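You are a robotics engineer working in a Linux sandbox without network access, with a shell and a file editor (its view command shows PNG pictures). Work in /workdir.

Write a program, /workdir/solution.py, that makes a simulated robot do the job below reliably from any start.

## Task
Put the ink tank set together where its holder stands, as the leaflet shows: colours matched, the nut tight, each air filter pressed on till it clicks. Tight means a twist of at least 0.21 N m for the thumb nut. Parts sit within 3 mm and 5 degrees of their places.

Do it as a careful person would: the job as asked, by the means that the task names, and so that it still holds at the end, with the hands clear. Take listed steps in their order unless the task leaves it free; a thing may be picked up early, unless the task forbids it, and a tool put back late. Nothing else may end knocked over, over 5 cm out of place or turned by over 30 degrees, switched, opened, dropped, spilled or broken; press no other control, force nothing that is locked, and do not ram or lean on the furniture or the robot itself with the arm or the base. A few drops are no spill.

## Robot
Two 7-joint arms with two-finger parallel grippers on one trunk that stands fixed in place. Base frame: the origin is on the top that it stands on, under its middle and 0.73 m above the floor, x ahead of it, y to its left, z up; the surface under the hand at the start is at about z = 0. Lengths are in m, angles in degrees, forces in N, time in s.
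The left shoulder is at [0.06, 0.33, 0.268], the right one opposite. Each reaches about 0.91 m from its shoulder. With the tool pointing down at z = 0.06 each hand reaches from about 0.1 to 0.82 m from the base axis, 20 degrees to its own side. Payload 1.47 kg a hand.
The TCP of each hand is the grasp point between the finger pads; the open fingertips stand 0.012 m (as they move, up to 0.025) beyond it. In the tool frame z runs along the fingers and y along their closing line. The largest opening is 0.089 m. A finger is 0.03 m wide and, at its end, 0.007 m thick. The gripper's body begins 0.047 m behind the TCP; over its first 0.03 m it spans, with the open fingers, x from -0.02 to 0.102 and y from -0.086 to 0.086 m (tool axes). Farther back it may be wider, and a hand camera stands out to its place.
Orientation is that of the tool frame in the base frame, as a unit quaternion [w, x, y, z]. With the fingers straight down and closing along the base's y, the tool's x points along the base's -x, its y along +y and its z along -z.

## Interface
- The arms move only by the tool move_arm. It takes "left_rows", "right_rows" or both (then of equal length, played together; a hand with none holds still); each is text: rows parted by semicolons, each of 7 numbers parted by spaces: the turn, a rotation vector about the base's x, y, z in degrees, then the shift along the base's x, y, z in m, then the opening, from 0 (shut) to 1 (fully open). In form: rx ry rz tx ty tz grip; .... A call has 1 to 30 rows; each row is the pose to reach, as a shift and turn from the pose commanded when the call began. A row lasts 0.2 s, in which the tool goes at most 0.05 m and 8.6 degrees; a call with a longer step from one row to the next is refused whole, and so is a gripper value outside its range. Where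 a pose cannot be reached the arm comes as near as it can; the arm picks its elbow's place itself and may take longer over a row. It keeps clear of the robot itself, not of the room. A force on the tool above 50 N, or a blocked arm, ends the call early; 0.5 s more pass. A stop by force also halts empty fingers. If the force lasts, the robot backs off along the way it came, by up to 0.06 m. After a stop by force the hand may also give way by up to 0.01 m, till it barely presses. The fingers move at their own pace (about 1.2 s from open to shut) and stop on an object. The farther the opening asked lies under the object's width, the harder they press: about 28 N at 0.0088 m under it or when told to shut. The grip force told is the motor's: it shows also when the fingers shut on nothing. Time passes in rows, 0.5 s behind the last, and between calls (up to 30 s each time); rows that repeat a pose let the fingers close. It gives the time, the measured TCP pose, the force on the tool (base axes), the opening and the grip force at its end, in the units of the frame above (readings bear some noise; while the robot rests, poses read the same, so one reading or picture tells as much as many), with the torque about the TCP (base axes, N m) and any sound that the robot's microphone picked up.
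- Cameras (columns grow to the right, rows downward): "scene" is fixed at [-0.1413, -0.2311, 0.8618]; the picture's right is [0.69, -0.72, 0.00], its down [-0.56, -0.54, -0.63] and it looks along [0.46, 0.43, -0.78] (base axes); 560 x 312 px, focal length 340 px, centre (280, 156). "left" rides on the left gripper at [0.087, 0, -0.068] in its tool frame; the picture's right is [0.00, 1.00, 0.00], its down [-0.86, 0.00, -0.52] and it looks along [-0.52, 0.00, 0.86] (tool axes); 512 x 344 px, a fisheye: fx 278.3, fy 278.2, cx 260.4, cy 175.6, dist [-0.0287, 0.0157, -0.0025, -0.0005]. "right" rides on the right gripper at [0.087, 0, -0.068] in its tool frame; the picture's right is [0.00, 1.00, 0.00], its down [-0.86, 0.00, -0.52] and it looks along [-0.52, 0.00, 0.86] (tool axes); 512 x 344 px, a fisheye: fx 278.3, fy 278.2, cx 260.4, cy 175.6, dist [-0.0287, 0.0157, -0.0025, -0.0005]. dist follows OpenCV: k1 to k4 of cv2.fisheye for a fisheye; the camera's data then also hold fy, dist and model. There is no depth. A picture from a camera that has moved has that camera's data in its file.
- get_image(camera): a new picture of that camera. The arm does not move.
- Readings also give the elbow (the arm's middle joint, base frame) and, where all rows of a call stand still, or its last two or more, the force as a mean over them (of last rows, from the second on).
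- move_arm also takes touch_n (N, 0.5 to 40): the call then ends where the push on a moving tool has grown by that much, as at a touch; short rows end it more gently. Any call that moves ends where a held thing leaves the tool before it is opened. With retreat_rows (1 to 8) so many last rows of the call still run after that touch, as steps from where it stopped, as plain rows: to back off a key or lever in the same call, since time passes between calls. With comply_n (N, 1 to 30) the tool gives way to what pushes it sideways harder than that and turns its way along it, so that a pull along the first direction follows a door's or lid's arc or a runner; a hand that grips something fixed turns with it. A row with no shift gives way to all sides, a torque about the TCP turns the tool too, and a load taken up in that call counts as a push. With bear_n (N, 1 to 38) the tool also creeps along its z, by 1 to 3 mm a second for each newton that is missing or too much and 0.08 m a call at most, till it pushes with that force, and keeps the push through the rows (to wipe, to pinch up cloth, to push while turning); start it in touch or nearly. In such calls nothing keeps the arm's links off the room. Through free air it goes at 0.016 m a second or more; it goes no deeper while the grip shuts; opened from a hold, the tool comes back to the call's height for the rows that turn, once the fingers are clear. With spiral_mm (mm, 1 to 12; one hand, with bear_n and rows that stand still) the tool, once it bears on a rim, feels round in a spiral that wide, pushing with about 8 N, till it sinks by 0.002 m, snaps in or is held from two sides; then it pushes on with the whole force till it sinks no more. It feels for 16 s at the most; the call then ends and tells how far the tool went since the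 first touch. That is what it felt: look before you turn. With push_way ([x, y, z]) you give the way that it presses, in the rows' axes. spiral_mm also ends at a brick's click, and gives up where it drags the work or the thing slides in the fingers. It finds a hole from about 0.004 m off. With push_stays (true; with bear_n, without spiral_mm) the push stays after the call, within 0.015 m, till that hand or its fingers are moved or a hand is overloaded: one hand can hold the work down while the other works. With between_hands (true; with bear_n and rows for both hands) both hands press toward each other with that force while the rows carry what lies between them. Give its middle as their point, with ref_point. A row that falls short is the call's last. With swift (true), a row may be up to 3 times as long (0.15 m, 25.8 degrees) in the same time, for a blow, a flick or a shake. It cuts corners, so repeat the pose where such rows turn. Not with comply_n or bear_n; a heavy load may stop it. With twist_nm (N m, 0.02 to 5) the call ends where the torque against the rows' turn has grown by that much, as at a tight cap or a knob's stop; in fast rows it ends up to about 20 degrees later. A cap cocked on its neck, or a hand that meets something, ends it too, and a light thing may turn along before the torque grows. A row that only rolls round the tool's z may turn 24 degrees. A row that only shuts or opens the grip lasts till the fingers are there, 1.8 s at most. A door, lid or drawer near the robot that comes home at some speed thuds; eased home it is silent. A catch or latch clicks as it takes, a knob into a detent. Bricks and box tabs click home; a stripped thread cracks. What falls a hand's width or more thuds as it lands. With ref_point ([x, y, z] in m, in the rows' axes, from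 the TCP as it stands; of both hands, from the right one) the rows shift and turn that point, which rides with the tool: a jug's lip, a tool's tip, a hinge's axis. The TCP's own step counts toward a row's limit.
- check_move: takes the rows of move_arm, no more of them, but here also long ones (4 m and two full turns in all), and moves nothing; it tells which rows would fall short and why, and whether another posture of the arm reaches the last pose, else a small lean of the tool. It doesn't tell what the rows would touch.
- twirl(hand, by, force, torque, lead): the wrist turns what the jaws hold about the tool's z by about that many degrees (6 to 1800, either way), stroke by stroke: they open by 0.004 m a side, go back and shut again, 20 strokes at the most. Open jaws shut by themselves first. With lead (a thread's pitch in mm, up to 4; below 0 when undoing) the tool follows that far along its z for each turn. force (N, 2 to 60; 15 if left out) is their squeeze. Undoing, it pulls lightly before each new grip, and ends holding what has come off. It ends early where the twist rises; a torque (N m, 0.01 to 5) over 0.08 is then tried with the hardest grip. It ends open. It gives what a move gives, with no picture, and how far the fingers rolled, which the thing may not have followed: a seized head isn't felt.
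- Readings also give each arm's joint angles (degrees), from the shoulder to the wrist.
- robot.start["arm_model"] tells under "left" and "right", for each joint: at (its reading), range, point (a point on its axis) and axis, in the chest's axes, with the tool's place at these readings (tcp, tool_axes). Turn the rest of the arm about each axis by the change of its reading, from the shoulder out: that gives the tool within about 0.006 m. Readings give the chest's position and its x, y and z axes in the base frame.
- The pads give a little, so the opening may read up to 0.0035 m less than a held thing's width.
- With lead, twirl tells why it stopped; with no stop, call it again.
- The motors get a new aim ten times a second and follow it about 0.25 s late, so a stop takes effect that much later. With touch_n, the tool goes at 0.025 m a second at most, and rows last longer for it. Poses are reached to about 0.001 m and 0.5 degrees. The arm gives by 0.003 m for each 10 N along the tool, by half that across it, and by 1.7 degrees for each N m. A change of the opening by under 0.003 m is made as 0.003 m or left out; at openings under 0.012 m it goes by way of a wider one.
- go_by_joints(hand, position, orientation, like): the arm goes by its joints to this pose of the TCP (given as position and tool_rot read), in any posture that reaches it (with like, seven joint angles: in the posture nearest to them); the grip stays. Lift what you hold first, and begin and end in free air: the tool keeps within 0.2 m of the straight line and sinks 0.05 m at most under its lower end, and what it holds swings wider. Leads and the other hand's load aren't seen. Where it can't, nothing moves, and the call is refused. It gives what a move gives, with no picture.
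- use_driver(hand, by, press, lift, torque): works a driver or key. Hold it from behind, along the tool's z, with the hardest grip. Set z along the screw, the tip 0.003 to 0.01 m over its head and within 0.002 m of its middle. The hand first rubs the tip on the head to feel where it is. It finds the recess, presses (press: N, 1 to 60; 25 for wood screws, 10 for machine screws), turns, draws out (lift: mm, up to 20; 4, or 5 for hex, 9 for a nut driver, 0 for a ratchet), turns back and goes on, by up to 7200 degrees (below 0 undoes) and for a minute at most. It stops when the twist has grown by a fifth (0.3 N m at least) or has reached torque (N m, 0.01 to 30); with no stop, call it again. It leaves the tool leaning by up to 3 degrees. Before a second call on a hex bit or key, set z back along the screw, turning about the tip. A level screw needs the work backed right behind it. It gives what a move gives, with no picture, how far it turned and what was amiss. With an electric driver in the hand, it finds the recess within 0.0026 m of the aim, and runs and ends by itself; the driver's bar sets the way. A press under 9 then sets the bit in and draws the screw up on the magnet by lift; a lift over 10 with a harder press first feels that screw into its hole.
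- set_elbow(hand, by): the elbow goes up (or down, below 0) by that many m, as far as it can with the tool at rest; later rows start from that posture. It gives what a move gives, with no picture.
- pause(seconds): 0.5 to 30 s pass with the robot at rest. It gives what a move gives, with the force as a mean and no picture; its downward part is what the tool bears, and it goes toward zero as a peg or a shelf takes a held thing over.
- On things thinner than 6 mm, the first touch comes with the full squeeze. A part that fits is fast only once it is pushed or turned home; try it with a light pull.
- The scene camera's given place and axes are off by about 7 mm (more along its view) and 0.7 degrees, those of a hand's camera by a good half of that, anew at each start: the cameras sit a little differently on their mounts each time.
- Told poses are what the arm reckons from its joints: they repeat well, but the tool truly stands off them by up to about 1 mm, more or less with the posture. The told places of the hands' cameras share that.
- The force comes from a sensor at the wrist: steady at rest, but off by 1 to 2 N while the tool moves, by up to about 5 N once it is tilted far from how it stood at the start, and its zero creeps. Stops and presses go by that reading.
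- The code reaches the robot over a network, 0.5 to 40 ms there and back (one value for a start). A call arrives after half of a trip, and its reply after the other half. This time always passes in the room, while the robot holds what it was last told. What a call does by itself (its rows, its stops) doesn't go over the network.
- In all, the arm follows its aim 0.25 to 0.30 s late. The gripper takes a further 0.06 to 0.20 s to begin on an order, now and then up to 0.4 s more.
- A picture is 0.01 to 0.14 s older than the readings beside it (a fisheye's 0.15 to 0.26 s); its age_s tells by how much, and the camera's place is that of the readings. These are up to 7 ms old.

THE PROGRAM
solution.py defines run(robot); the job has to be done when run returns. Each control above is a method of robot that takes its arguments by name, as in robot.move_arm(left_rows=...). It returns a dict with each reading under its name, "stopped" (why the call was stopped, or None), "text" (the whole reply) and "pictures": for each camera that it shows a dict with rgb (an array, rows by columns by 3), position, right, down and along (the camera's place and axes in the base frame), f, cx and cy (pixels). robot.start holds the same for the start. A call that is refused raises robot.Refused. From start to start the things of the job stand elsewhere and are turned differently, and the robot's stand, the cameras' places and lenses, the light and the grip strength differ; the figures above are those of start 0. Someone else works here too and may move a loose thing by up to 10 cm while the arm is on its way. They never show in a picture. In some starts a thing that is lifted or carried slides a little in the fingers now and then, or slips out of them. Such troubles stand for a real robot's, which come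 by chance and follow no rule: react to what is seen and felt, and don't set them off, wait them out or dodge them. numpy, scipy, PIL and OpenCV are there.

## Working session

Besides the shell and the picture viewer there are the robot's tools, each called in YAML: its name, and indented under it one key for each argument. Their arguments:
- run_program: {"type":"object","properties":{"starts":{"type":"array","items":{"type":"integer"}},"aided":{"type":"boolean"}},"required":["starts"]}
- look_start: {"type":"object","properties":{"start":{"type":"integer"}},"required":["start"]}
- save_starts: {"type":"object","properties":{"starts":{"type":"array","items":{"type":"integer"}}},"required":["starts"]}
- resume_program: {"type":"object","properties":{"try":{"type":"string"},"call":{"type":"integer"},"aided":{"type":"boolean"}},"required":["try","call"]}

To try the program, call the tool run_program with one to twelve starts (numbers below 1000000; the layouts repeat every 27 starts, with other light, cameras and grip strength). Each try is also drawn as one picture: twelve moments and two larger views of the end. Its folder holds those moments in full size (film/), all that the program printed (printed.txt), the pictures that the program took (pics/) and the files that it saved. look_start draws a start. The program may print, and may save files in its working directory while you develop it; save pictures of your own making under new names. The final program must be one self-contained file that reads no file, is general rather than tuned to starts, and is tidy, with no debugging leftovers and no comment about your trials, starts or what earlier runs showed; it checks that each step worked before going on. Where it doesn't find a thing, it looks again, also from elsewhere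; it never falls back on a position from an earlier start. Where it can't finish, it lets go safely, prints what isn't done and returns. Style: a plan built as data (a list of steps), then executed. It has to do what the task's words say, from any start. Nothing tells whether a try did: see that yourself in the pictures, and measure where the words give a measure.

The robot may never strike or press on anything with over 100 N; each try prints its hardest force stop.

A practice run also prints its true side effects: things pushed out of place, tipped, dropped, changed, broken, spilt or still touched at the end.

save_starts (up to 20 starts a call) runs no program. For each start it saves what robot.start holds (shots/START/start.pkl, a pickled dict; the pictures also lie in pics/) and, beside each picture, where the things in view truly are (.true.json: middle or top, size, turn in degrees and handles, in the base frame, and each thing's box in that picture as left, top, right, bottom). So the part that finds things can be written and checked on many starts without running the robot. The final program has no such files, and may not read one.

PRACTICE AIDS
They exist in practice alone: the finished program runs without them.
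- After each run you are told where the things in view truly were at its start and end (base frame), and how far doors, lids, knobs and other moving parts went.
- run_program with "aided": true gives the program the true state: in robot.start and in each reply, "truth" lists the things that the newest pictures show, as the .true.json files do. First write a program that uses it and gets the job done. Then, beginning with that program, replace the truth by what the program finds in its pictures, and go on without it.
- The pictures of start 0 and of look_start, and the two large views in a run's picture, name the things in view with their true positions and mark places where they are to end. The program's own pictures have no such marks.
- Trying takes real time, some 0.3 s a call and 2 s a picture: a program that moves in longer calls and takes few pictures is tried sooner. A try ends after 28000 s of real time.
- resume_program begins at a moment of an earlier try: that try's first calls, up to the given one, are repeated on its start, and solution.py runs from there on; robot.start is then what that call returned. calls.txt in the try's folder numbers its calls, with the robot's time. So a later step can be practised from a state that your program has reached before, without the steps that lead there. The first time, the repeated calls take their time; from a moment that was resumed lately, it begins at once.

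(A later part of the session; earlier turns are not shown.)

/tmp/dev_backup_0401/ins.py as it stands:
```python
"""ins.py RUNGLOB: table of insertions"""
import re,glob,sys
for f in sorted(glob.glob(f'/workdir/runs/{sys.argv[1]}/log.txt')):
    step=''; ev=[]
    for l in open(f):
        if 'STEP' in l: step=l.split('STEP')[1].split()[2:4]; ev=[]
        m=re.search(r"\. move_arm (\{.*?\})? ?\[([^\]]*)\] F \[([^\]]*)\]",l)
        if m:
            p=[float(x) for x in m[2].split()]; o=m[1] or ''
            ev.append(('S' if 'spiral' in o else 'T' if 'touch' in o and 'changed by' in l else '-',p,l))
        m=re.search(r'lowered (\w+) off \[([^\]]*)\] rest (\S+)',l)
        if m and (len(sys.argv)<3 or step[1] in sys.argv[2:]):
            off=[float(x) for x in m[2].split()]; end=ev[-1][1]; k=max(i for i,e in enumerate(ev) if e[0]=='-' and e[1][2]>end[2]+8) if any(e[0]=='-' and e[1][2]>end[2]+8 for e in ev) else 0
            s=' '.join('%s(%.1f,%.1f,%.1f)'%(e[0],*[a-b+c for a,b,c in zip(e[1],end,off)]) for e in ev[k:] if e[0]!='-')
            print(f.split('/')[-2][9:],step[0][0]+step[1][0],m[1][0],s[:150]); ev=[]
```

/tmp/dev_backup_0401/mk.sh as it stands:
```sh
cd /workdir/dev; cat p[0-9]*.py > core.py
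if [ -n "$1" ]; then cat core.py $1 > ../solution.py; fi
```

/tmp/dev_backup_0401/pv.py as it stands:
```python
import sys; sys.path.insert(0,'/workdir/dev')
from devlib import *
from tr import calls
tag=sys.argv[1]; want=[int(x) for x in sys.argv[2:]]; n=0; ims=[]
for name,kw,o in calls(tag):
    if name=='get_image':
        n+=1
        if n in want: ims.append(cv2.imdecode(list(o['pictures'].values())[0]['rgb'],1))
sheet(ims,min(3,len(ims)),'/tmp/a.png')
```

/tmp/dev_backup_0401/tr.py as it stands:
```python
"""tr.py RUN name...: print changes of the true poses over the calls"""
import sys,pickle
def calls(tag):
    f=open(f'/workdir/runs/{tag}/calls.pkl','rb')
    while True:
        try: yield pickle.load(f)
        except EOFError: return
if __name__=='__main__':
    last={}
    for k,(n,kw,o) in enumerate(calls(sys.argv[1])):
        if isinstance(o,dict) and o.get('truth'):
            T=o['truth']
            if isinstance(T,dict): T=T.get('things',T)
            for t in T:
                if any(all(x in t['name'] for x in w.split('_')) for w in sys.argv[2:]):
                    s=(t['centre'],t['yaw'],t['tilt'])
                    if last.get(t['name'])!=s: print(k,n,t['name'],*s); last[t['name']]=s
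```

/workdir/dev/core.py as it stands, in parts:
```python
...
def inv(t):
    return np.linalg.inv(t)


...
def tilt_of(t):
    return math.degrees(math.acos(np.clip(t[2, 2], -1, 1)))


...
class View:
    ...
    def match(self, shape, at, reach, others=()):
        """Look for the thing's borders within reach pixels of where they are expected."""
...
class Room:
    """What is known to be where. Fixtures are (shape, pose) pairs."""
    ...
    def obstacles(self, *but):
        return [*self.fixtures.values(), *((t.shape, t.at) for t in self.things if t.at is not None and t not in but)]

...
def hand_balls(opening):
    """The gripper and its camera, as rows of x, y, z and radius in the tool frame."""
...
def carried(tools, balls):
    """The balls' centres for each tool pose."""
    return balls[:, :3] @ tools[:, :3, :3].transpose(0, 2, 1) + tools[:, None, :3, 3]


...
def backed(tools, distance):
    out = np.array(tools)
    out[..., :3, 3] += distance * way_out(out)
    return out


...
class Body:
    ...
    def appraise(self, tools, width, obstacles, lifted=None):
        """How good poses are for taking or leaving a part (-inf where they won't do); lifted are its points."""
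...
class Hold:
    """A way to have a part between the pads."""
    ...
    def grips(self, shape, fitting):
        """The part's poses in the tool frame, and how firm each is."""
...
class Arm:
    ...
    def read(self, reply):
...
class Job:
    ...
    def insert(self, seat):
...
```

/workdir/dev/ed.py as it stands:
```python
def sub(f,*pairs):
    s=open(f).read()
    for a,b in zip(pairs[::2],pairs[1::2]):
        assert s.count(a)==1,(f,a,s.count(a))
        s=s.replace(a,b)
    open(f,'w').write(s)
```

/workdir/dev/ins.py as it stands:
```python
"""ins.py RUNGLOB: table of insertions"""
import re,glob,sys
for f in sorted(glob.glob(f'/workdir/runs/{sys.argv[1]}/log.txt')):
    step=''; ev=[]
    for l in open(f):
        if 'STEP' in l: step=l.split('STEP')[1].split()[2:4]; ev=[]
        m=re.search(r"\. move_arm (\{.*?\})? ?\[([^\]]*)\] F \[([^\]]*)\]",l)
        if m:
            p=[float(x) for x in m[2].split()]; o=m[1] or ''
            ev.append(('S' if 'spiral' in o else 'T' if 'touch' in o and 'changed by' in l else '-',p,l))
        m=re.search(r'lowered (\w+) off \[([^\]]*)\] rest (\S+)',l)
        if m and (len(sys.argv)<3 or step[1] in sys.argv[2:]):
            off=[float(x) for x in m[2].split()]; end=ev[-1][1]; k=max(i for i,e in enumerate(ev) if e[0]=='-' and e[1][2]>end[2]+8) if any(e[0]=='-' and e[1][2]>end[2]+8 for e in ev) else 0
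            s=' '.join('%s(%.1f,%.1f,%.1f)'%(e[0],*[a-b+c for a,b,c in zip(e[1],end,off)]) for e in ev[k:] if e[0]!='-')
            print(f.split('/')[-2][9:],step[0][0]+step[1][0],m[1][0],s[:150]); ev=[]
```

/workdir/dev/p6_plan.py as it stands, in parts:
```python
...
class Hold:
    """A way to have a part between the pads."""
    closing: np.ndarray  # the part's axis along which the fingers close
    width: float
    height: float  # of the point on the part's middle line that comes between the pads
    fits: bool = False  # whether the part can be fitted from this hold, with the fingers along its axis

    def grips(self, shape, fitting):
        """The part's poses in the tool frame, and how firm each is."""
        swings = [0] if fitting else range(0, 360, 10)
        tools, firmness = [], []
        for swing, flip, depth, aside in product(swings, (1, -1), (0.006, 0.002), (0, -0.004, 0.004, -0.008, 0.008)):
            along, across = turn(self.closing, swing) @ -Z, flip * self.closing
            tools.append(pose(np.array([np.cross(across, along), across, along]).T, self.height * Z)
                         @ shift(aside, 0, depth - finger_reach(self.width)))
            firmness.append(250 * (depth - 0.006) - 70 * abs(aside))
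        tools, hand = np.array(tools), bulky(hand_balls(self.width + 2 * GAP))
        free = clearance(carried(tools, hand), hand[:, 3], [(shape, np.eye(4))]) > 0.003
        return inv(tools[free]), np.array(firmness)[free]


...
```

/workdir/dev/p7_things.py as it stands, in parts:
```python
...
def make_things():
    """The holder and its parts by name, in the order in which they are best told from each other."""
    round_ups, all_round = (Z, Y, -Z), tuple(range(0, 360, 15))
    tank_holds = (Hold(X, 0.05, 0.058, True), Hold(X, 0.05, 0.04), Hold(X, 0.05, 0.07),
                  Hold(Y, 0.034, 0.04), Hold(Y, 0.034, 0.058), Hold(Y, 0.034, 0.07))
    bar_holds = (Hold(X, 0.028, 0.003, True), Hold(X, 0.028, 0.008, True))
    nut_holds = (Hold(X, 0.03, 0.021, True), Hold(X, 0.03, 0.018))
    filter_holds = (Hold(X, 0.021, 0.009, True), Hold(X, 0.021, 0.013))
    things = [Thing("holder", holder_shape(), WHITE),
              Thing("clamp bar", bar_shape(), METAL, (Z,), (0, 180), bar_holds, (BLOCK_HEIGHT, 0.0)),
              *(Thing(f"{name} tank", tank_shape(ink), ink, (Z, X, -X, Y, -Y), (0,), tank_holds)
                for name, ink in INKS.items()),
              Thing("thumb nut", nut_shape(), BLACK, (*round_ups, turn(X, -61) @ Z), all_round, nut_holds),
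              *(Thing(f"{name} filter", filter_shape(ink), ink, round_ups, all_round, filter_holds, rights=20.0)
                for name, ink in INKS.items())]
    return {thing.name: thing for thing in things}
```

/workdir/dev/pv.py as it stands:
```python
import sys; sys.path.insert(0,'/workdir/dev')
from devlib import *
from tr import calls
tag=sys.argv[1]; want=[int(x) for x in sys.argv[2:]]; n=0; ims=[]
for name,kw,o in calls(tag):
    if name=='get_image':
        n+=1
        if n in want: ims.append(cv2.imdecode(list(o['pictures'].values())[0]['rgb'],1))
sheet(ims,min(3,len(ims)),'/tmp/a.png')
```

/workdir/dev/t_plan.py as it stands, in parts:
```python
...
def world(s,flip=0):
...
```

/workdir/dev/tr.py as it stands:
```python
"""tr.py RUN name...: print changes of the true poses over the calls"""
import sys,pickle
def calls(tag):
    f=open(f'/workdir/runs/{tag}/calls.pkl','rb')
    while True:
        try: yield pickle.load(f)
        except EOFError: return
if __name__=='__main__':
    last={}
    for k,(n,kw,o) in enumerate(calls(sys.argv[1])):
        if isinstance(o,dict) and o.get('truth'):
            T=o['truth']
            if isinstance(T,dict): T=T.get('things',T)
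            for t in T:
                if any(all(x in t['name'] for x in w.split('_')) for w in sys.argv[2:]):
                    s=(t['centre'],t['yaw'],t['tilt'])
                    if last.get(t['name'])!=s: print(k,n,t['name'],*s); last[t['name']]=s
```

```bash
cd /workdir/dev; cat > /tmp/p.py <<'E'
import sys; sys.path.insert(0,'/workdir/dev')
from t_plan import *
import core
st,th,room,bodies=world(17); t=th['magenta tank']; print(t.at)
def cone(tools,op):
    hb=hand_balls(op); kind=np.where(hb[:,3]==0,0,np.where(np.abs(hb[:,1])>.05,1,2)); out=[]
    for lift in 0,.012,.03,.06,.1:
        P=carried(backed(tools,lift),hb)
        out.append((np.linalg.norm(P[...,:2]-[.0617,.3252],axis=-1)-hb[:,3]-(.0845-.0772*np.minimum(P[...,2],.17))+np.array([0,.0016,.008])[kind]).min(1))
    return np.min(out,0)
room.barred=[]
for h in (.008,.015,.025,.04,.058,.07,.076):
  for gap_ in (.006,.003):
    H=Hold(Y,.034,h); g,f=H.grips(t.shape,False); tk=t.at@inv(g)
    m=bodies[0].appraise(tk,.034,room.obstacles(t)); ok=np.isfinite(m)
    c=cone(tk[ok],.034+2*gap_)
    if len(c): k=c.argmax(); print(h,gap_,'best %.4f'%c[k],'tilt %.0f'%(180-tilt_of(tk[ok][k])),tk[ok][k][:3,3],'merit %.1f'%m[ok][k],'n>0',(c>0).sum())
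E
python /tmp/p.py
```

```text
[[ 0.      0.1564 -0.9877  0.1144]
 [-0.     -0.9877 -0.1564  0.4468]
 [-1.      0.      0.      0.025 ]
 [ 0.      0.      0.      1.    ]]
0.008 0.006 best 0.0174 tilt 40 [0.1268 0.4488 0.037 ] merit 9.0 n>0 47
0.008 0.003 best 0.0193 tilt 40 [0.1268 0.4488 0.037 ] merit 9.0 n>0 47
0.015 0.006 best 0.0130 tilt 40 [0.1199 0.4477 0.037 ] merit 9.0 n>0 42
0.015 0.003 best 0.0151 tilt 40 [0.1199 0.4477 0.037 ] merit 9.0 n>0 42
0.025 0.006 best 0.0074 tilt 40 [0.11   0.4461 0.037 ] merit 8.8 n>0 37
0.025 0.003 best 0.0097 tilt 40 [0.11   0.4461 0.037 ] merit 8.8 n>0 39
0.04 0.006 best 0.0005 tilt 40 [0.0952 0.4438 0.037 ] merit 8.7 n>0 2
0.04 0.003 best 0.0031 tilt 40 [0.0952 0.4438 0.037 ] merit 8.7 n>0 25
0.058 0.006 best -0.0046 tilt 40 [0.0774 0.441  0.037 ] merit 8.5 n>0 0
0.058 0.003 best -0.0017 tilt 40 [0.0774 0.441  0.037 ] merit 8.5 n>0 0
0.07 0.006 best -0.0115 tilt 50 [0.0597 0.4382 0.0425] merit 8.0 n>0 0
0.07 0.003 best -0.0101 tilt 50 [0.0597 0.4382 0.0425] merit 8.0 n>0 0
0.076 0.006 best -0.0087 tilt 50 [0.0249 0.4326 0.0425] merit 8.0 n>0 0
0.076 0.003 best -0.0074 tilt 50 [0.0249 0.4326 0.0425] merit 8.0 n>0 0
```

```bash
cd /workdir/dev; python - <<'E'
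from ed import sub
sub('p6_plan.py','''    fits: bool = False  # whether the part can be fitted from this hold, with the fingers along its axis
''','''    fits: bool = False  # whether the part can be fitted from this hold, with the fingers along its axis
    firmness: float = 0.0
''','firmness.append(250 * (depth - 0.006) - 70 * abs(aside))','firmness.append(self.firmness + 250 * (depth - 0.006) - 70 * abs(aside))')
sub('p7_things.py','''Hold(Y, 0.034, 0.058), Hold(Y, 0.034, 0.07))''','''Hold(Y, 0.034, 0.058), Hold(Y, 0.034, 0.07),
                  Hold(X, 0.05, 0.018, firmness=-2.0), Hold(Y, 0.034, 0.018, firmness=-2.0))''')
E
sh mk.sh tail.py; python t_plan.py 17 14 24| cut -c1-150
```

```text
17 t 14 
   L magenta tank at [0.065 0.439 0.025] merit 5.8/9.6 w 0.034 tilt 40/40 stage [-1. -0. -0.] [0.35 0.37] t 2.7
      near base magenta tank 0.008
   L magenta tank at [0.365 0.415 0.034] merit 9.6/9.5 w 0.034 tilt 40/50 stage [0. 0. 1.] [0.37 0.42] t 3.9
   L yellow filter at [0.096 0.194 0.011] merit 9.1/9.8 w 0.021 tilt 30/30 stage [0. 0. 1.] [0.36 0.18] t 4.9
14 t 19 
   L magenta tank at [0.12  0.462 0.017] merit 9.8/9.8 w 0.050 tilt 30/30 stage [-0. -1. -0.] [0.45 0.27] t 4.8
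   L magenta tank at [0.415 0.235 0.026] merit 9.8/9.3 w 0.050 tilt 30/60 stage [0. 0. 1.] [0.45 0.5 ] t 3.3
   L black tank at [0.161 0.369 0.05 ] merit 9.6/9.6 w 0.050 tilt 40/40 stage [0. 0. 1.] [0.4 0.4] t 3.7
   L yellow filter at [0.19  0.188 0.02 ] merit 8.1/9.8 w 0.021 tilt 30/30 stage [0. 0. 1.] [0.42 0.19] t 4.4
24 t 13 
   L black tank at [0.118 0.481 0.017] merit 9.5/9.5 w 0.050 tilt 40/50 stage [0. 0. 1.] [0.36 0.5 ] t 4.0
   L thumb nut at [0.127 0.181 0.014] merit 9.8/9.8 w 0.030 tilt 30/30 stage [0. 0. 1.] [0.42 0.18] t 6.9
```

```bash
cd /workdir
cat > dev/sm.py <<'E'
"""sm.py PREFIX: troubles and ends of the runs"""
import glob,sys,re
for f in sorted(glob.glob(f'/workdir/runs/{sys.argv[1]}*/log.txt')):
    L=open(f).read().split('\n'); print(f.split('/')[-2],[l for l in L if l][-1][:70])
    for l in L:
        if re.search('TROUBLE|FAILED|REFUSED|limit at|blocked',l): print('    ',l[:130])
E
```

```text
(no output)
```

run_program:
  starts: [44,28,38,32,45,46,47,49,50,51]
  aided: true

```text
start 44: the program ran to its end; ended at 942 s after 560 calls; force stops 0; side effects: none; picture: runs/015_start44/film.png
truly, at the start (base frame, m): cyan ink tank middle [0.351, 0.264, 0.059], turned 0.0 degrees; magenta ink tank middle [0.065, 0.439, 0.025], turned 99.0 degrees; yellow ink tank middle [0.315, 0.535, 0.059], turned 10.0 degrees; black ink tank middle [0.256, 0.541, 0.059], turned -167.0 degrees; clamp bar middle [0.182, -0.065, 0.026], turned -90.0 degrees; cyan air filter middle [0.095, -0.122, 0.011], turned 64.0 degrees; magenta air filter middle [0.404, 0.212, 0.02], turned 106.0 degrees; yellow air filter middle [0.096, 0.194, 0.011], turned 87.0 degrees; black air filter middle [0.326, -0.15, 0.02], turned -71.0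 degrees; thumb nut middle [0.125, 0.045, 0.014], turned 157.0 degrees; leaflet middle [0.585, 0.175, 0.133], turned -90.0 degrees; blue project board middle [0.305, 0.175, 0.011], turned -90.0 degrees; tank holder middle [0.212, 0.175, 0.064], turned -90.0 degrees
truly, at the end (base frame, m): cyan ink tank middle [0.221, 0.252, 0.067], turned -90.0 degrees; magenta ink tank middle [0.221, 0.211, 0.067], turned -90.0 degrees; yellow ink tank middle [0.221, 0.138, 0.067], turned -90.0 degrees; black ink tank middle [0.221, 0.097, 0.067], turned -90.0 degrees; clamp bar middle [0.211, 0.175, 0.102], turned 90.0 degrees; cyan air filter middle [0.211, 0.252, 0.12], turned 108.0 degrees; magenta air filter middle [0.211, 0.211, 0.12], turned 112.0 degrees; yellow air filter middle [0.211, 0.138, 0.12], turned -99.0 degrees; black air filter middle [0.211, 0.097, 0.12], turned -72.0 degrees; thumb nut middle [0.21, 0.175, 0.121], turned 77.0 degrees
The set is put together.

start 28: the program ran to its end; ended at 912 s after 532 calls; force stops 0; side effects: none; picture: runs/015_start28/film.png
truly, at the start (base frame, m): cyan ink tank middle [0.434, 0.225, 0.059], turned -65.0 degrees; magenta ink tank middle [0.154, 0.391, 0.05], turned 65.0 degrees; yellow ink tank middle [0.334, 0.515, 0.059], turned -132.0 degrees; black ink tank middle [0.224, 0.512, 0.059], turned 111.0 degrees; clamp bar middle [0.232, -0.065, 0.026], turned -90.0 degrees; cyan air filter middle [0.288, -0.149, 0.02], turned 77.0 degrees; magenta air filter middle [0.375, 0.113, 0.02], turned 145.0 degrees; yellow air filter middle [0.114, 0.151, 0.011], turned -117.0 degrees; black air filter middle [0.356, -0.176, 0.02], turned 69.0 degrees; thumb nut middle [0.305,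 -0.096, 0.023], turned 176.0 degrees; leaflet middle [0.64, 0.194, 0.133], turned -91.0 degrees; blue project board middle [0.355, 0.175, 0.011], turned -90.0 degrees; tank holder middle [0.262, 0.175, 0.064], turned -90.0 degrees
truly, at the end (base frame, m): cyan ink tank middle [0.271, 0.253, 0.067], turned -90.0 degrees; magenta ink tank middle [0.27, 0.211, 0.067], turned -90.0 degrees; yellow ink tank middle [0.27, 0.139, 0.067], turned -90.0 degrees; black ink tank middle [0.269, 0.096, 0.067], turned -90.0 degrees; clamp bar middle [0.26, 0.175, 0.102], turned -90.0 degrees; cyan air filter middle [0.261, 0.253, 0.12], turned 49.0 degrees; magenta air filter middle [0.26, 0.211, 0.12], turned -56.0 degrees; yellow air filter middle [0.26, 0.139, 0.12], turned 46.0 degrees; black air filter middle [0.259, 0.096, 0.12], turned 72.0 degrees; thumb nut middle [0.26, 0.175, 0.121], turned 145.0 degrees; box of coloured card middle [-0.005, -0.63, 0.039], turned 180.0 degrees
The set is put together.

start 38: the program ran to its end; ended at 911 s after 530 calls; force stops 0; side effects: none; picture: runs/015_start38/film.png
truly, at the start (base frame, m): cyan ink tank middle [0.413, 0.375, 0.059], turned -29.0 degrees; magenta ink tank middle [0.201, 0.438, 0.059], turned -18.0 degrees; yellow ink tank middle [0.377, 0.496, 0.059], turned -121.0 degrees; black ink tank middle [0.114, 0.563, 0.025], turned 63.0 degrees; clamp bar middle [0.232, -0.065, 0.026], turned -90.0 degrees; cyan air filter middle [0.3, -0.145, 0.02], turned 81.0 degrees; magenta air filter middle [0.388, -0.048, 0.02], turned 146.0 degrees; yellow air filter middle [0.305, -0.055, 0.02], turned 180.0 degrees; black air filter middle [0.383, -0.168, 0.02], turned -53.0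 degrees; thumb nut middle [0.171, 0.067, 0.014], turned -34.0 degrees; blue project board middle [0.355, 0.175, 0.011], turned -90.0 degrees; tank holder middle [0.262, 0.175, 0.064], turned -90.0 degrees; leaflet middle [0.635, 0.175, 0.133], turned -90.0 degrees
truly, at the end (base frame, m): cyan ink tank middle [0.27, 0.253, 0.067], turned -91.0 degrees; magenta ink tank middle [0.27, 0.211, 0.067], turned -90.0 degrees; yellow ink tank middle [0.27, 0.139, 0.067], turned -90.0 degrees; black ink tank middle [0.269, 0.096, 0.067], turned -90.0 degrees; clamp bar middle [0.259, 0.175, 0.102], turned 89.0 degrees; cyan air filter middle [0.26, 0.254, 0.12], turned 75.0 degrees; magenta air filter middle [0.26, 0.212, 0.12], turned 150.0 degrees; yellow air filter middle [0.26, 0.139, 0.12], turned 179.0 degrees; black air filter middle [0.259, 0.097, 0.12], turned -49.0 degrees; thumb nut middle [0.26, 0.175, 0.121], turned -128.0 degrees; box of coloured card middle [-0.005, -0.63, 0.039], turned -180.0 degrees
put the black tank into its pocket: the black tank slipped out of the fingers
The set is put together.

start 32: the program ran to its end; ended at 1171 s after 721 calls; force stops 0; side effects: none; picture: runs/015_start32/film.png
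truly, at the start (base frame, m): cyan ink tank middle [0.448, 0.348, 0.059], turned 106.0 degrees; magenta ink tank middle [0.191, 0.542, 0.059], turned -179.0 degrees; yellow ink tank middle [0.347, 0.408, 0.059], turned -77.0 degrees; black ink tank middle [0.154, 0.461, 0.05], turned 68.0 degrees; clamp bar middle [0.232, -0.065, 0.026], turned -90.0 degrees; cyan air filter middle [0.282, -0.142, 0.02], turned -14.0 degrees; magenta air filter middle [0.386, 0.06, 0.02], turned 129.0 degrees; yellow air filter middle [0.295, -0.027, 0.02], turned -168.0 degrees; black air filter middle [0.341, -0.217, 0.01], turned 172.0 degrees; thumb nut middle [0.127, 0.171, 0.014], turned 57.0 degrees; leaflet middle [0.635, 0.175, 0.133], turned -90.0 degrees; blue project board middle [0.355, 0.175, 0.011], turned -90.0 degrees; tank holder middle [0.262, 0.175, 0.064], turned -90.0 degrees
truly, at the end (base frame, m): cyan ink tank middle [0.27, 0.253, 0.067], turned -90.0 degrees; magenta ink tank middle [0.271, 0.211, 0.067], turned -90.0 degrees; yellow ink tank middle [0.271, 0.139, 0.067], turned -90.0 degrees; black ink tank middle [0.27, 0.096, 0.067], turned -90.0 degrees; clamp bar middle [0.26, 0.175, 0.102], turned 90.0 degrees; cyan air filter middle [0.26, 0.253, 0.12], turned 119.0 degrees; magenta air filter middle [0.261, 0.211, 0.12], turned 116.0 degrees; yellow air filter middle [0.261, 0.139, 0.12], turned 132.0 degrees; black air filter middle [0.26, 0.097, 0.12], turned 167.0 degrees; thumb nut middle [0.26, 0.175, 0.121], turned 31.0 degrees; box of coloured card middle [-0.005, -0.63, 0.039], turned 180.0 degrees
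put the magenta tank into its pocket: the magenta tank slipped out of the fingers
put the magenta tank into its pocket: the magenta tank slipped out of the fingers
put the black tank into its pocket: the black tank slipped out of the fingers
put the black tank into its pocket: the black tank slipped out of the fingers
The set is put together.

start 45: the program ran to its end; ended at 1371 s after 824 calls; force stops 0; side effects: none; picture: runs/015_start45/film.png
truly, at the start (base frame, m): cyan ink tank middle [0.362, 0.322, 0.059], turned -171.0 degrees; magenta ink tank middle [0.124, 0.47, 0.017], turned 7.0 degrees; yellow ink tank middle [0.398, 0.473, 0.059], turned 103.0 degrees; black ink tank middle [0.255, 0.457, 0.059], turned -88.0 degrees; clamp bar middle [0.232, -0.065, 0.026], turned -90.0 degrees; cyan air filter middle [0.287, -0.209, 0.01], turned -1.0 degrees; magenta air filter middle [0.423, 0.237, 0.02], turned -60.0 degrees; black air filter middle [0.389, -0.154, 0.02], turned -97.0 degrees; thumb nut middle [0.275, -0.095, 0.023], turned -174.0 degrees; leaflet middle [0.635, 0.175, 0.133], turned -90.0 degrees; blue project board middle [0.355, 0.175, 0.011], turned -90.0 degrees; tank holder middle [0.262, 0.175, 0.064], turned -90.0 degrees
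truly, at the end (base frame, m): cyan ink tank middle [0.27, 0.253, 0.067], turned -90.0 degrees; magenta ink tank middle [0.27, 0.211, 0.067], turned -90.0 degrees; yellow ink tank middle [0.269, 0.139, 0.067], turned -90.0 degrees; black ink tank middle [0.268, 0.097, 0.067], turned -90.0 degrees; clamp bar middle [0.259, 0.174, 0.102], turned 89.0 degrees; cyan air filter middle [0.26, 0.253, 0.12], turned -42.0 degrees; magenta air filter middle [0.259, 0.211, 0.12], turned -64.0 degrees; yellow air filter middle [0.259, 0.139, 0.12], turned -153.0 degrees; black air filter middle [0.258, 0.097, 0.12], turned -96.0 degrees; thumb nut middle [0.259, 0.175, 0.121], turned -30.0 degrees; box of coloured card middle [-0.005, -0.63, 0.039], turned 180.0 degrees
put the cyan tank into its pocket: the cyan tank slipped out of the fingers
put the magenta tank into its pocket: the magenta tank can't be taken as it has to go in
put the magenta tank into its pocket: the magenta tank is no longer where it was
put the yellow filter on its tank: the yellow filter slipped out of the fingers
The set is put together.

start 46: the program ran to its end; ended at 1345 s after 840 calls; force stops 0; side effects: none; picture: runs/015_start46/film.png
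truly, at the start (base frame, m): cyan ink tank middle [0.341, 0.314, 0.059], turned -3.0 degrees; magenta ink tank middle [0.217, 0.363, 0.059], turned 4.0 degrees; yellow ink tank middle [0.377, 0.451, 0.059], turned 74.0 degrees; black ink tank middle [0.203, 0.523, 0.059], turned -42.0 degrees; clamp bar middle [0.232, -0.065, 0.026], turned -90.0 degrees; cyan air filter middle [0.281, -0.217, 0.01], turned -180.0 degrees; magenta air filter middle [0.45, 0.115, 0.02], turned 81.0 degrees; yellow air filter middle [0.29, -0.029, 0.02], turned -34.0 degrees; black air filter middle [0.405, -0.112, 0.02], turned -126.0 degrees; thumb nut middle [0.172, 0.278, 0.014], turned -138.0 degrees; leaflet middle [0.642, 0.221, 0.133], turned -90.0 degrees; blue project board middle [0.355, 0.175, 0.011], turned -90.0 degrees; tank holder middle [0.262, 0.175, 0.064], turned -90.0 degrees
truly, at the end (base frame, m): cyan ink tank middle [0.271, 0.253, 0.067], turned -90.0 degrees; magenta ink tank middle [0.27, 0.212, 0.067], turned -91.0 degrees; yellow ink tank middle [0.269, 0.14, 0.067], turned -90.0 degrees; black ink tank middle [0.269, 0.096, 0.067], turned -90.0 degrees; clamp bar middle [0.259, 0.175, 0.102], turned 90.0 degrees; cyan air filter middle [0.261, 0.253, 0.12], turned 58.0 degrees; magenta air filter middle [0.26, 0.212, 0.12], turned 80.0 degrees; yellow air filter middle [0.259, 0.14, 0.12], turned -44.0 degrees; black air filter middle [0.259, 0.097, 0.12], turned 73.0 degrees; thumb nut middle [0.26, 0.175, 0.121], turned 80.0 degrees; box of coloured card middle [-0.005, -0.63, 0.039], turned 180.0 degrees
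put the yellow tank into its pocket: the yellow tank slipped out of the fingers
put the yellow tank into its pocket: the yellow tank slipped out of the fingers
put the yellow tank into its pocket: the yellow tank slipped out of the fingers
put the yellow tank into its pocket: the yellow tank slipped out of the fingers
put the black tank into its pocket: the black tank slipped out of the fingers
put the yellow filter on its tank: the yellow filter slipped out of the fingers
put the black filter on its tank: the black filter slipped out of the fingers
The set is put together.

start 47: the program ran to its end; ended at 945 s after 562 calls; force stops 0; side effects: none; picture: runs/015_start47/film.png
truly, at the start (base frame, m): cyan ink tank middle [0.38, 0.368, 0.059], turned 110.0 degrees; magenta ink tank middle [0.297, 0.459, 0.059], turned -88.0 degrees; yellow ink tank middle [0.394, 0.472, 0.059], turned -17.0 degrees; black ink tank middle [0.19, 0.52, 0.059], turned 111.0 degrees; clamp bar middle [0.232, -0.065, 0.026], turned -90.0 degrees; cyan air filter middle [0.174, -0.12, 0.011], turned 15.0 degrees; magenta air filter middle [0.374, 0.081, 0.02], turned 76.0 degrees; yellow air filter middle [0.191, 0.109, 0.02], turned -73.0 degrees; black air filter middle [0.394, -0.162, 0.02], turned -142.0 degrees; thumb nut middle [0.088, 0.168, 0.014], turned -139.0 degrees; leaflet middle [0.64, 0.174, 0.133], turned -89.0 degrees; blue project board middle [0.355, 0.175, 0.011], turned -90.0 degrees; tank holder middle [0.262, 0.175, 0.064], turned -90.0 degrees
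truly, at the end (base frame, m): cyan ink tank middle [0.271, 0.253, 0.067], turned -90.0 degrees; magenta ink tank middle [0.271, 0.211, 0.067], turned -90.0 degrees; yellow ink tank middle [0.27, 0.139, 0.067], turned -90.0 degrees; black ink tank middle [0.27, 0.096, 0.067], turned -90.0 degrees; clamp bar middle [0.26, 0.175, 0.102], turned -90.0 degrees; cyan air filter middle [0.261, 0.253, 0.12], turned 102.0 degrees; magenta air filter middle [0.261, 0.211, 0.12], turned -56.0 degrees; yellow air filter middle [0.26, 0.139, 0.12], turned 11.0 degrees; black air filter middle [0.26, 0.096, 0.12], turned -145.0 degrees; thumb nut middle [0.26, 0.175, 0.121], turned 112.0 degrees; box of coloured card middle [-0.005, -0.63, 0.039], turned 180.0 degrees
put the thumb nut on the stud: the fingers didn't shut on the thumb nut
The set is put together.

start 49: the program ran to its end; ended at 1707 s after 1013 calls; force stops 0; side effects: none; picture: runs/015_start49/film.png
truly, at the start (base frame, m): cyan ink tank middle [0.362, 0.258, 0.059], turned -71.0 degrees; magenta ink tank middle [0.241, 0.538, 0.059], turned -25.0 degrees; yellow ink tank middle [0.408, 0.476, 0.059], turned -109.0 degrees; black ink tank middle [0.151, 0.389, 0.05], turned -145.0 degrees; clamp bar middle [0.232, -0.065, 0.026], turned -90.0 degrees; cyan air filter middle [0.135, -0.154, 0.011], turned -157.0 degrees; magenta air filter middle [0.326, -0.021, 0.02], turned -134.0 degrees; yellow air filter middle [0.289, 0.042, 0.02], turned 91.0 degrees; black air filter middle [0.433, -0.081, 0.02], turned -56.0 degrees; thumb nut middle [0.187, 0.232, 0.023], turned 103.0 degrees; leaflet middle [0.642, 0.16, 0.133], turned -90.0 degrees; blue project board middle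 [0.355, 0.175, 0.011], turned -90.0 degrees; tank holder middle [0.262, 0.175, 0.064], turned -90.0 degrees
truly, at the end (base frame, m): cyan ink tank middle [0.271, 0.252, 0.067], turned -91.0 degrees; magenta ink tank middle [0.271, 0.211, 0.067], turned -90.0 degrees; yellow ink tank middle [0.27, 0.139, 0.067], turned -90.0 degrees; black ink tank middle [0.27, 0.096, 0.067], turned -90.0 degrees; clamp bar middle [0.261, 0.175, 0.102], turned 89.0 degrees; cyan air filter middle [0.261, 0.253, 0.12], turned -91.0 degrees; magenta air filter middle [0.261, 0.211, 0.12], turned 153.0 degrees; yellow air filter middle [0.26, 0.139, 0.12], turned 101.0 degrees; black air filter middle [0.536, 0.252, 0.01], turned 173.0 degrees; thumb nut middle [0.26, 0.175, 0.121], turned -122.0 degrees; box of coloured card middle [-0.005, -0.63, 0.039], turned 180.0 degrees
put the magenta tank into its pocket: the magenta tank slipped out of the fingers
put the magenta tank into its pocket: the magenta tank slipped out of the fingers
put the yellow tank into its pocket: the yellow tank slipped out of the fingers
put the thumb nut on the stud: the thumb nut slipped out of the fingers
put the black filter on its tank: the fingers didn't shut on the black filter
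put the black filter on its tank: the black filter slipped out of the fingers
put the black filter on its tank: the black filter isn't found
Not done: put the black filter on its tank; press the black filter till it clicks; check the finished set

start 50: the program ran to its end; ended at 957 s after 554 calls; force stops 0; side effects: none; picture: runs/015_start50/film.png
truly, at the start (base frame, m): cyan ink tank middle [0.356, 0.311, 0.059], turned 19.0 degrees; magenta ink tank middle [0.204, 0.471, 0.059], turned -16.0 degrees; yellow ink tank middle [0.398, 0.609, 0.017], turned 59.0 degrees; black ink tank middle [0.109, 0.432, 0.05], turned 117.0 degrees; clamp bar middle [0.232, -0.065, 0.026], turned -90.0 degrees; cyan air filter middle [0.174, -0.128, 0.011], turned -94.0 degrees; magenta air filter middle [0.425, 0.114, 0.02], turned -114.0 degrees; yellow air filter middle [0.19, -0.027, 0.02], turned -41.0 degrees; black air filter middle [0.419, -0.106, 0.02], turned 80.0 degrees; thumb nut middle [0.306, -0.03, 0.023], turned -144.0 degrees; blue project board middle [0.355, 0.175, 0.011], turned -90.0 degrees; tank holder middle [0.262, 0.175, 0.064], turned -90.0 degrees; leaflet middle [0.635, 0.175, 0.133], turned -90.0 degrees
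truly, at the end (base frame, m): cyan ink tank middle [0.271, 0.252, 0.067], turned -90.0 degrees; magenta ink tank middle [0.27, 0.211, 0.067], turned -90.0 degrees; yellow ink tank middle [0.271, 0.139, 0.067], turned -90.0 degrees; black ink tank middle [0.27, 0.096, 0.067], turned -90.0 degrees; clamp bar middle [0.261, 0.175, 0.102], turned -90.0 degrees; cyan air filter middle [0.261, 0.252, 0.12], turned 9.0 degrees; magenta air filter middle [0.26, 0.211, 0.12], turned 66.0 degrees; yellow air filter middle [0.261, 0.139, 0.12], turned 27.0 degrees; black air filter middle [0.26, 0.096, 0.12], turned 76.0 degrees; thumb nut middle [0.26, 0.175, 0.121], turned 115.0 degrees; box of coloured card middle [-0.005, -0.63, 0.039], turned 180.0 degrees
The set is put together.

start 51: the program ran to its end; ended at 980 s after 595 calls; force stops 0; side effects: none; picture: runs/015_start51/film.png
truly, at the start (base frame, m): cyan ink tank middle [0.399, 0.222, 0.059], turned 16.0 degrees; magenta ink tank middle [0.239, 0.412, 0.059], turned -174.0 degrees; yellow ink tank middle [0.428, 0.463, 0.059], turned 160.0 degrees; black ink tank middle [0.118, 0.481, 0.017], turned -32.0 degrees; clamp bar middle [0.232, -0.065, 0.026], turned -90.0 degrees; cyan air filter middle [0.297, -0.139, 0.02], turned -4.0 degrees; magenta air filter middle [0.414, -0.024, 0.02], turned -11.0 degrees; yellow air filter middle [0.174, -0.027, 0.011], turned 75.0 degrees; black air filter middle [0.347, -0.149, 0.02], turned -115.0 degrees; thumb nut middle [0.127, 0.181, 0.014], turned 98.0 degrees; leaflet middle [0.642, 0.199, 0.133], turned -91.0 degrees; blue project board middle [0.355, 0.175, 0.011], turned -90.0 degrees; tank holder middle [0.262, 0.175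, 0.064], turned -90.0 degrees
truly, at the end (base frame, m): cyan ink tank middle [0.271, 0.253, 0.067], turned -90.0 degrees; magenta ink tank middle [0.271, 0.212, 0.067], turned -90.0 degrees; yellow ink tank middle [0.27, 0.139, 0.067], turned -90.0 degrees; black ink tank middle [0.27, 0.096, 0.067], turned -90.0 degrees; clamp bar middle [0.26, 0.175, 0.102], turned -90.0 degrees; cyan air filter middle [0.261, 0.253, 0.12], turned -47.0 degrees; magenta air filter middle [0.261, 0.212, 0.12], turned -11.0 degrees; yellow air filter middle [0.26, 0.139, 0.12], turned 162.0 degrees; black air filter middle [0.26, 0.096, 0.12], turned -118.0 degrees; thumb nut middle [0.26, 0.175, 0.121], turned -168.0 degrees; box of coloured card middle [-0.005, -0.63, 0.039], turned -180.0 degrees
put the yellow tank into its pocket: the yellow tank slipped out of the fingers
put the thumb nut on the stud: the fingers didn't shut on the thumb nut
The set is put together.
```

```bash
cd /workdir; python dev/sm.py 015 | grep -v "slipped"; cat > dev/slips.py <<'E'
import sys,glob; sys.path.insert(0,'/workdir/dev')
from tr import calls
import numpy as np
for d in sorted(glob.glob(f'/workdir/runs/{sys.argv[1]}*')):
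    tag=d.split('/')[-1]; prev=None; t0=None; n0=0; hold=None
    for k,(n,kw,o) in enumerate(calls(tag)):
        if not isinstance(o,dict) or n=='get_image' or 'left_opening' not in o: continue
        h=kw.get('hand') or ('right' if 'right_rows' in kw else 'left')
        if prev is not None and n!='twirl':
            a,b=prev[h+'_opening'],o[h+'_opening']
            if b>.015 and o[h+'_grip_force']>10 and prev[h+'_grip_force']<10: t0=o['clock']; n0=k; hold=(b,o[h+'_grip_force'],o[h+'_position'][2])
            if 'left the tool' in (o.get('stopped') or '') or (a>.015 and prev[h+'_grip_force']>10 and b<a-.006):
                print(tag[4:],k,n,'call +%d'%(k-n0),'t +%.1f'%(o['clock']-t0),'w %.4f F %.0f z0 %.3f'%hold,'z %.3f->%.3f'%(prev[h+'_position'][2],o[h+'_position'][2]),o.get('heard'))
        prev=o
E
python dev/slips.py 015
```

```text
015_start28  532   912 END pics 115 cpu 65 MB 349
015_start32  721  1171 END pics 162 cpu 96 MB 380
015_start38  530   911 END pics 116 cpu 70 MB 287
015_start44  560   942 END pics 121 cpu 77 MB 300
015_start45  824  1371 END pics 191 cpu 121 MB 285
      222   366 TROUBLE the magenta tank can't be taken as it has to go in
      238   390 TROUBLE the magenta tank is no longer where it was
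015_start46  840  1345 END pics 193 cpu 94 MB 286
015_start47  562   945 END pics 124 cpu 78 MB 384
      219   350 TROUBLE the fingers didn't shut on the thumb nut
015_start49 1013  1707 END pics 262 cpu 252 MB 322
      706  1166 TROUBLE the fingers didn't shut on the black filter
     1012  1697 TROUBLE the black filter isn't found
     1012  1697 FAILED put the black filter on its tank
015_start50  554   957 END pics 120 cpu 70 MB 286
015_start51  595   980 END pics 132 cpu 77 MB 347
      278   438 TROUBLE the fingers didn't shut on the thumb nut
start32 91 move_arm call +1 t +1.7 w 0.0499 F 28 z0 0.084 z 0.084->0.172 None
start32 158 move_arm call +1 t +1.2 w 0.0499 F 27 z0 0.083 z 0.083->0.150 None
start32 248 move_arm call +1 t +1.3 w 0.0499 F 27 z0 0.072 z 0.072->0.157 None
start32 280 go_by_joints call +5 t +6.6 w 0.0499 F 28 z0 0.073 z 0.301->0.271 thud
start38 156 move_arm call +1 t +1.7 w 0.0340 F 27 z0 0.039 z 0.039->0.152 None
start45 60 move_arm call +1 t +1.2 w 0.0500 F 27 z0 0.083 z 0.083->0.159 None
start45 621 move_arm call +1 t +2.4 w 0.0204 F 28 z0 0.034 z 0.034->0.184 thud
start46 149 move_arm call +1 t +1.4 w 0.0500 F 28 z0 0.083 z 0.083->0.168 None
start46 178 go_by_joints call +2 t +5.5 w 0.0500 F 27 z0 0.084 z 0.224->0.226 thud
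start46 205 move_arm call +1 t +2.2 w 0.0500 F 27 z0 0.083 z 0.083->0.224 thud
start46 232 move_arm call +1 t +1.5 w 0.0500 F 28 z0 0.084 z 0.084->0.168 None
start46 291 move_arm call +1 t +1.6 w 0.0500 F 28 z0 0.084 z 0.084->0.186 None
start46 643 go_by_joints call +2 t +4.1 w 0.0209 F 28 z0 0.037 z 0.178->0.180 thud
start46 733 move_arm call +1 t +1.8 w 0.0209 F 28 z0 0.037 z 0.037->0.156 None
start49 92 go_by_joints call +2 t +3.6 w 0.0499 F 27 z0 0.084 z 0.225->0.224 thud
start49 134 go_by_joints call +4 t +7.4 w 0.0339 F 29 z0 0.039 z 0.189->0.202 thud
start49 232 move_arm call +1 t +1.4 w 0.0499 F 28 z0 0.084 z 0.084->0.163 None
start49 395 move_arm call +8 t +13.2 w 0.0294 F 28 z0 0.043 z 0.184->0.101 None
start49 746 move_arm call +1 t +1.9 w 0.0208 F 28 z0 0.037 z 0.037->0.158 None
start51 122 move_arm call +1 t +1.6 w 0.0499 F 28 z0 0.084 z 0.084->0.172 None
```

```bash
cd /workdir; python dev/tr.py 015_start49 black_filter | tail -12; awk '/STEP put the black filter/{f=1} f' runs/015_start49/log.txt | grep -v "    \. " | cut -c1-230 | head -40
```

```text
0 start black air filter [0.433, -0.081, 0.02] -56.0 0
705 move_arm black air filter [0.466, -0.017, 0.02] -46.0 0
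746 move_arm black air filter [0.511, 0.195, 0.02] 56.0 95
747 move_arm black air filter [0.536, 0.252, 0.01] 173.0 86
 686  1141 STEP put the black filter on its tank
 696  1153   search black filter pic 161 3 views: [433.5 -81.2 9.0] tilt 0.0 yaw 2.3 q 0.91 sh 0.97
 696  1153   move L merit 10.0 w 0.021 up None tool [433.5 -81.2 37.0] tilt 180.0 yaw 92.3 held [0.0 0.0 28.0]
 700  1158   watch pic 162 []
 700  1158   refine pic 162 r 0.018 d [-0.2 0.5 -0.0] rot [-0. -0. -0.] share 0.97
 703  1160   refine pic 163 r 0.018 d [-0.3 -0.3 -0.0] rot [ 0.  -0.  -5.2] share 0.98
 706  1166 TROUBLE the fingers didn't shut on the black filter
 717  1181   search black filter pic 166 3 views: [466.8 -17.1 9.0] tilt 0.0 yaw -0.0 q 0.97 sh 1.00
 726  1192   search black filter pic 169 3 views: [466.5 -17.1 9.0] tilt 0.0 yaw -3.6 q 0.97 sh 0.97
 735  1202   search black filter pic 172 3 views: [466.5 -17.2 9.0] tilt 0.0 yaw -2.2 q 0.97 sh 0.94
 735  1202   move L merit 10.0 w 0.021 up None tool [466.5 -17.2 37.0] tilt 180.0 yaw 87.8 held [0.0 0.0 28.0]
 739  1211   watch pic 173 []
 739  1211   refine pic 173 r 0.018 d [-0.1 0.4 -0.0] rot [-0.  -0.  -0.5] share 0.97
 742  1214   refine pic 174 r 0.018 d [-0.3 -0.0 -0.0] rot [ 0.  -0.  -5.2] share 1.00
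 746  1222 TROUBLE the black filter slipped out of the fingers
 757  1234   search black filter pic 177 3 views: [525.5 -95.4 10.2] tilt 90.0 yaw 90.8 q 0.69 sh 0.36
 757  1234   refine pic 177 r 0.018 d [0.0 0.0 0.0] rot [0. 0. 0.] share 0.00
 766  1246   search black filter pic 180 3 views: 
 766  1246   refine pic 180 r 0.018 d [0.5 -1.0 1.4] rot [-0.  11.1  0.3] share 0.42
 796  1293   search black filter pic 190 10 views: [291.2 119.0 103.4] tilt 100.5 yaw -81.7 q 0.77 sh 0.39 | [57.5 -13.2 13.4] tilt 172.6 yaw 0.1 q 0.59 sh 0.37
 805  1322   search black filter pic 193 3 views: [307.5 154.5 66.4] tilt 168.3 yaw 0.6 q 0.88 sh 0.19
 805  1322   refine pic 193 r 0.018 d [0.0 0.0 0.0] rot [0. 0. 0.] share 0.00
 814  1338   search black filter pic 196 3 views: [295.3 110.0 67.0] tilt 179.8 yaw 0.0 q 0.90 sh 0.20
 814  1338   refine pic 196 r 0.018 d [-0.5 -0.2 -0.6] rot [-1.4  6.2 -1.3] share 0.07
 823  1354   search black filter pic 199 3 views: 
 823  1354   refine pic 199 r 0.018 d [-2.9 -2.0 -3.1] rot [ 2.4  1.4 -0.3] share 0.31
 853  1404   search black filter pic 209 10 views: [299.2 96.3 64.0] tilt 152.7 yaw -4.6 q 0.93 sh 0.37 | [302.7 89.8 56.2] tilt 90.0 yaw -111.1 q 0.96 sh 0.30 | [251.9 234.7 57.7] tilt 106.1 yaw -83.0 q 0.64 sh 0.30
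 862  1430   search black filter pic 212 3 views: [310.2 85.0 10.0] tilt 80.2 yaw -96.0 q 0.85 sh 0.30 | [304.5 213.6 13.1] tilt 11.9 yaw 1.4 q 0.95 sh 0.28 | [311.9 87.6 15.4] tilt 80.6 yaw -93.4 q 0.82 sh 0.24
 862  1430   refine pic 212 r 0.018 d [-0.7 1.5 -0.2] rot [-0.5  5.4 -2.1] share 0.32
 871  1444   search black filter pic 215 3 views: [311.3 237.8 23.0] tilt 77.1 yaw -167.2 q 0.92 sh 0.21 | [290.3 224.6 108.2] tilt 90.0 yaw 54.6 q 0.52 sh 0.19
 871  1444   refine pic 215 r 0.018 d [0.0 0.0 0.0] rot [0. 0. 0.] share 0.00
 880  1461   search black filter pic 218 3 views: [309.2 217.1 56.2] tilt 90.0 yaw -166.4 q 0.77 sh 0.15
 880  1461   refine pic 218 r 0.018 d [-4.6 3.8 3.1] rot [ 2.5  2.3 -7.4] share 0.17
 889  1476   search black filter pic 221 3 views: [262.3 180.9 64.4] tilt 167.3 yaw 0.1 q 0.97 sh 0.48 | [120.7 315.0 14.7] tilt 175.6 yaw -0.3 q 0.83 sh 0.34 | [264.6 167.4 67.0] tilt 179.8 yaw -0.0 q 0.94 sh 0.32
 889  1476   refine pic 221 r 0.018 d [-3.1 0.7 0.9] rot [-0.2 -4.8  1. ] share 0.26
 898  1492   search black filter pic 224 3 views: [294.0 127.9 42.4] tilt 6.0 yaw 0.5 q 0.80 sh 0.41 | [282.6 178.0 67.0] tilt 179.8 yaw -0.0 q 0.95 sh 0.19 | [300.2 134.5 42.5] tilt 15.4 yaw 0.1 q 0.81 sh 0.17
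 898  1492   refine pic 224 r 0.018 d [0.9 -1.7 4.1] rot [ 6.3 -1.7  1.5] share 0.08
 928  1538   search black filter pic 234 10 views: [68.3 -10.1 10.2] tilt 90.0 yaw -60.4 q 0.73 sh 0.31 | [316.0 103.3 56.2] tilt 90.0 yaw -94.7 q 0.89 sh 0.16
 937  1562   search black filter pic 237 3 views: [53.5 -21.1 21.0] tilt 179.8 yaw -0.0 q 0.87 sh 0.16
 937  1562   refine pic 237 r 0.018 d [-1.2 2.5 1.5] rot [-6.1  8.7 -6.3] share 0.16
```

```bash
cd /workdir; cat > dev/falls.py <<'E'
import sys,glob,re; sys.path.insert(0,'/workdir/dev')
from tr import calls
import numpy as np
for d in sorted(glob.glob(f'/workdir/runs/{sys.argv[1]}*')):
    tag=d.split('/')[-1]; ev={}
    for l in open(d+'/log.txt'):
        m=re.match(r'\s*(\d+) .*TROUBLE the (.*) slipped',l)
        if m: ev[int(m[1])]=m[2]
    if not ev: continue
    pend=[]
    for k,(n,kw,o) in enumerate(calls(tag)):
        if k in ev: pend.append([k,ev[k],np.array(o['left_position']),None])
        for p in pend:
            if isinstance(o,dict) and o.get('truth') and k<p[0]+12:
                T=o['truth']; T=T.get('things',T) if isinstance(T,dict) else T
                for t in T:
                    if all(w in t['name'] for w in p[1].split()): p[3]=t
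    for k,name,pos,t in pend:
        print(tag[2:],k,name,'from',pos.round(2),'to',t and '%s tilt %d dist %.2f'%(t['centre'],t['tilt'],np.linalg.norm(pos[:2]-t['centre'][:2])))
E
python dev/falls.py 01[35] | sort -k4,4 | cut -c1-130
```

```text
3_start42 281 clamp bar from [ 0.23 -0.06  0.15] to [0.23, -0.066, 0.026] tilt 0 dist 0.00
5_start45 621 yellow filter from [0.13 0.03 0.18] to [0.202, 0.158, 0.019] tilt 88 dist 0.14
5_start46 643 yellow filter from [ 0.29 -0.02  0.18] to [0.298, -0.178, 0.02] tilt 0 dist 0.16
5_start46 733 black filter from [ 0.41 -0.11  0.16] to [0.389, -0.059, 0.019] tilt 88 dist 0.06
5_start49 746 black filter from [ 0.47 -0.02  0.16] to [0.536, 0.252, 0.01] tilt 86 dist 0.28
3_start31 296 thumb nut from [0.42 0.18 0.19] to [0.361, 0.163, 0.023] tilt 180 dist 0.06
3_start35 336 thumb nut from [ 0.17 -0.05  0.18] to [0.21, -0.052, 0.024] tilt 94 dist 0.04
5_start49 395 thumb nut from [0.42 0.27 0.1 ] to [0.399, 0.309, 0.023] tilt 180 dist 0.05
3_start29 158 yellow tank from [0.45 0.54 0.16] to [0.451, 0.54, 0.059] tilt 0 dist 0.00
3_start29 69 cyan tank from [0.46 0.31 0.22] to [0.466, 0.313, 0.059] tilt 0 dist 0.00
3_start31 167 black tank from [0.32 0.45 0.16] to [0.326, 0.45, 0.059] tilt 0 dist 0.00
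3_start32 151 yellow tank from [0.34 0.26 0.23] to [0.435, 0.35, 0.034] tilt 90 dist 0.13
3_start32 218 yellow tank from [0.42 0.44 0.17] to [0.418, 0.435, 0.059] tilt 0 dist 0.00
3_start32 61 cyan tank from [0.42 0.32 0.24] to [0.424, 0.327, 0.059] tilt 0 dist 0.01
3_start33 121 magenta tank from [0.41 0.31 0.15] to [0.417, 0.316, 0.059] tilt 0 dist 0.00
3_start35 70 cyan tank from [0.29 0.27 0.23] to [0.332, 0.328, 0.034] tilt 90 dist 0.07
3_start41 152 magenta tank from [0.46 0.49 0.22] to [0.458, 0.491, 0.059] tilt 0 dist 0.00
3_start41 179 magenta tank from [0.46 0.49 0.19] to [0.46, 0.49, 0.059] tilt 0 dist 0.00
3_start42 122 yellow tank from [0.45 0.44 0.22] to [0.513, 0.486, 0.034] tilt 90 dist 0.08
5_start32 158 magenta tank from [0.43 0.49 0.15] to [0.435, 0.495, 0.059] tilt 0 dist 0.00
5_start32 248 black tank from [0.16 0.49 0.16] to [0.155, 0.465, 0.05] tilt 0 dist 0.02
5_start32 280 black tank from [0.35 0.51 0.27] to [0.316, 0.419, 0.026] tilt 90 dist 0.09
5_start32 91 magenta tank from [0.19 0.54 0.17] to [0.189, 0.62, 0.025] tilt 90 dist 0.08
5_start38 156 black tank from [0.08 0.58 0.15] to [0.094, 0.57, 0.025] tilt 90 dist 0.02
5_start45 60 cyan tank from [0.36 0.32 0.16] to [0.361, 0.319, 0.059] tilt 0 dist 0.00
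5_start46 149 yellow tank from [0.38 0.45 0.17] to [0.376, 0.45, 0.059] tilt 0 dist 0.00
5_start46 178 yellow tank from [0.37 0.3  0.23] to [0.378, 0.315, 0.059] tilt 0 dist 0.02
5_start46 205 yellow tank from [0.38 0.32 0.22] to [0.378, 0.315, 0.059] tilt 0 dist 0.00
5_start46 232 yellow tank from [0.38 0.32 0.17] to [0.377, 0.315, 0.059] tilt 0 dist 0.00
5_start46 291 black tank from [0.2  0.52 0.19] to [0.276, 0.6, 0.025] tilt 90 dist 0.11
5_start49 134 magenta tank from [0.38 0.29 0.2 ] to [0.367, 0.232, 0.034] tilt 90 dist 0.06
5_start49 232 yellow tank from [0.41 0.48 0.16] to [0.406, 0.477, 0.059] tilt 0 dist 0.00
5_start49 92 magenta tank from [0.28 0.48 0.22] to [0.303, 0.594, 0.025] tilt 90 dist 0.12
5_start51 122 yellow tank from [0.43 0.46 0.17] to [0.427, 0.461, 0.059] tilt 0 dist 0.00
```

```bash
cd /workdir; python dev/pv.py 015_start49 183 184 185 186 187 188; python - <<'E'
from PIL import Image
a=Image.open('/tmp/a.png'); b=Image.open('/workdir/start0/pics/000_scene.png'); c=Image.open('/workdir/start0/pics/000_right.png')
W=Image.new('RGB',(a.width,a.height+max(b.height,c.height))); W.paste(a,(0,0)); W.paste(b,(0,a.height)); W.paste(c,(b.width+10,a.height)); W.save('/tmp/a.png'); print(W.size)
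E
```

```text
(1536, 1032)
```

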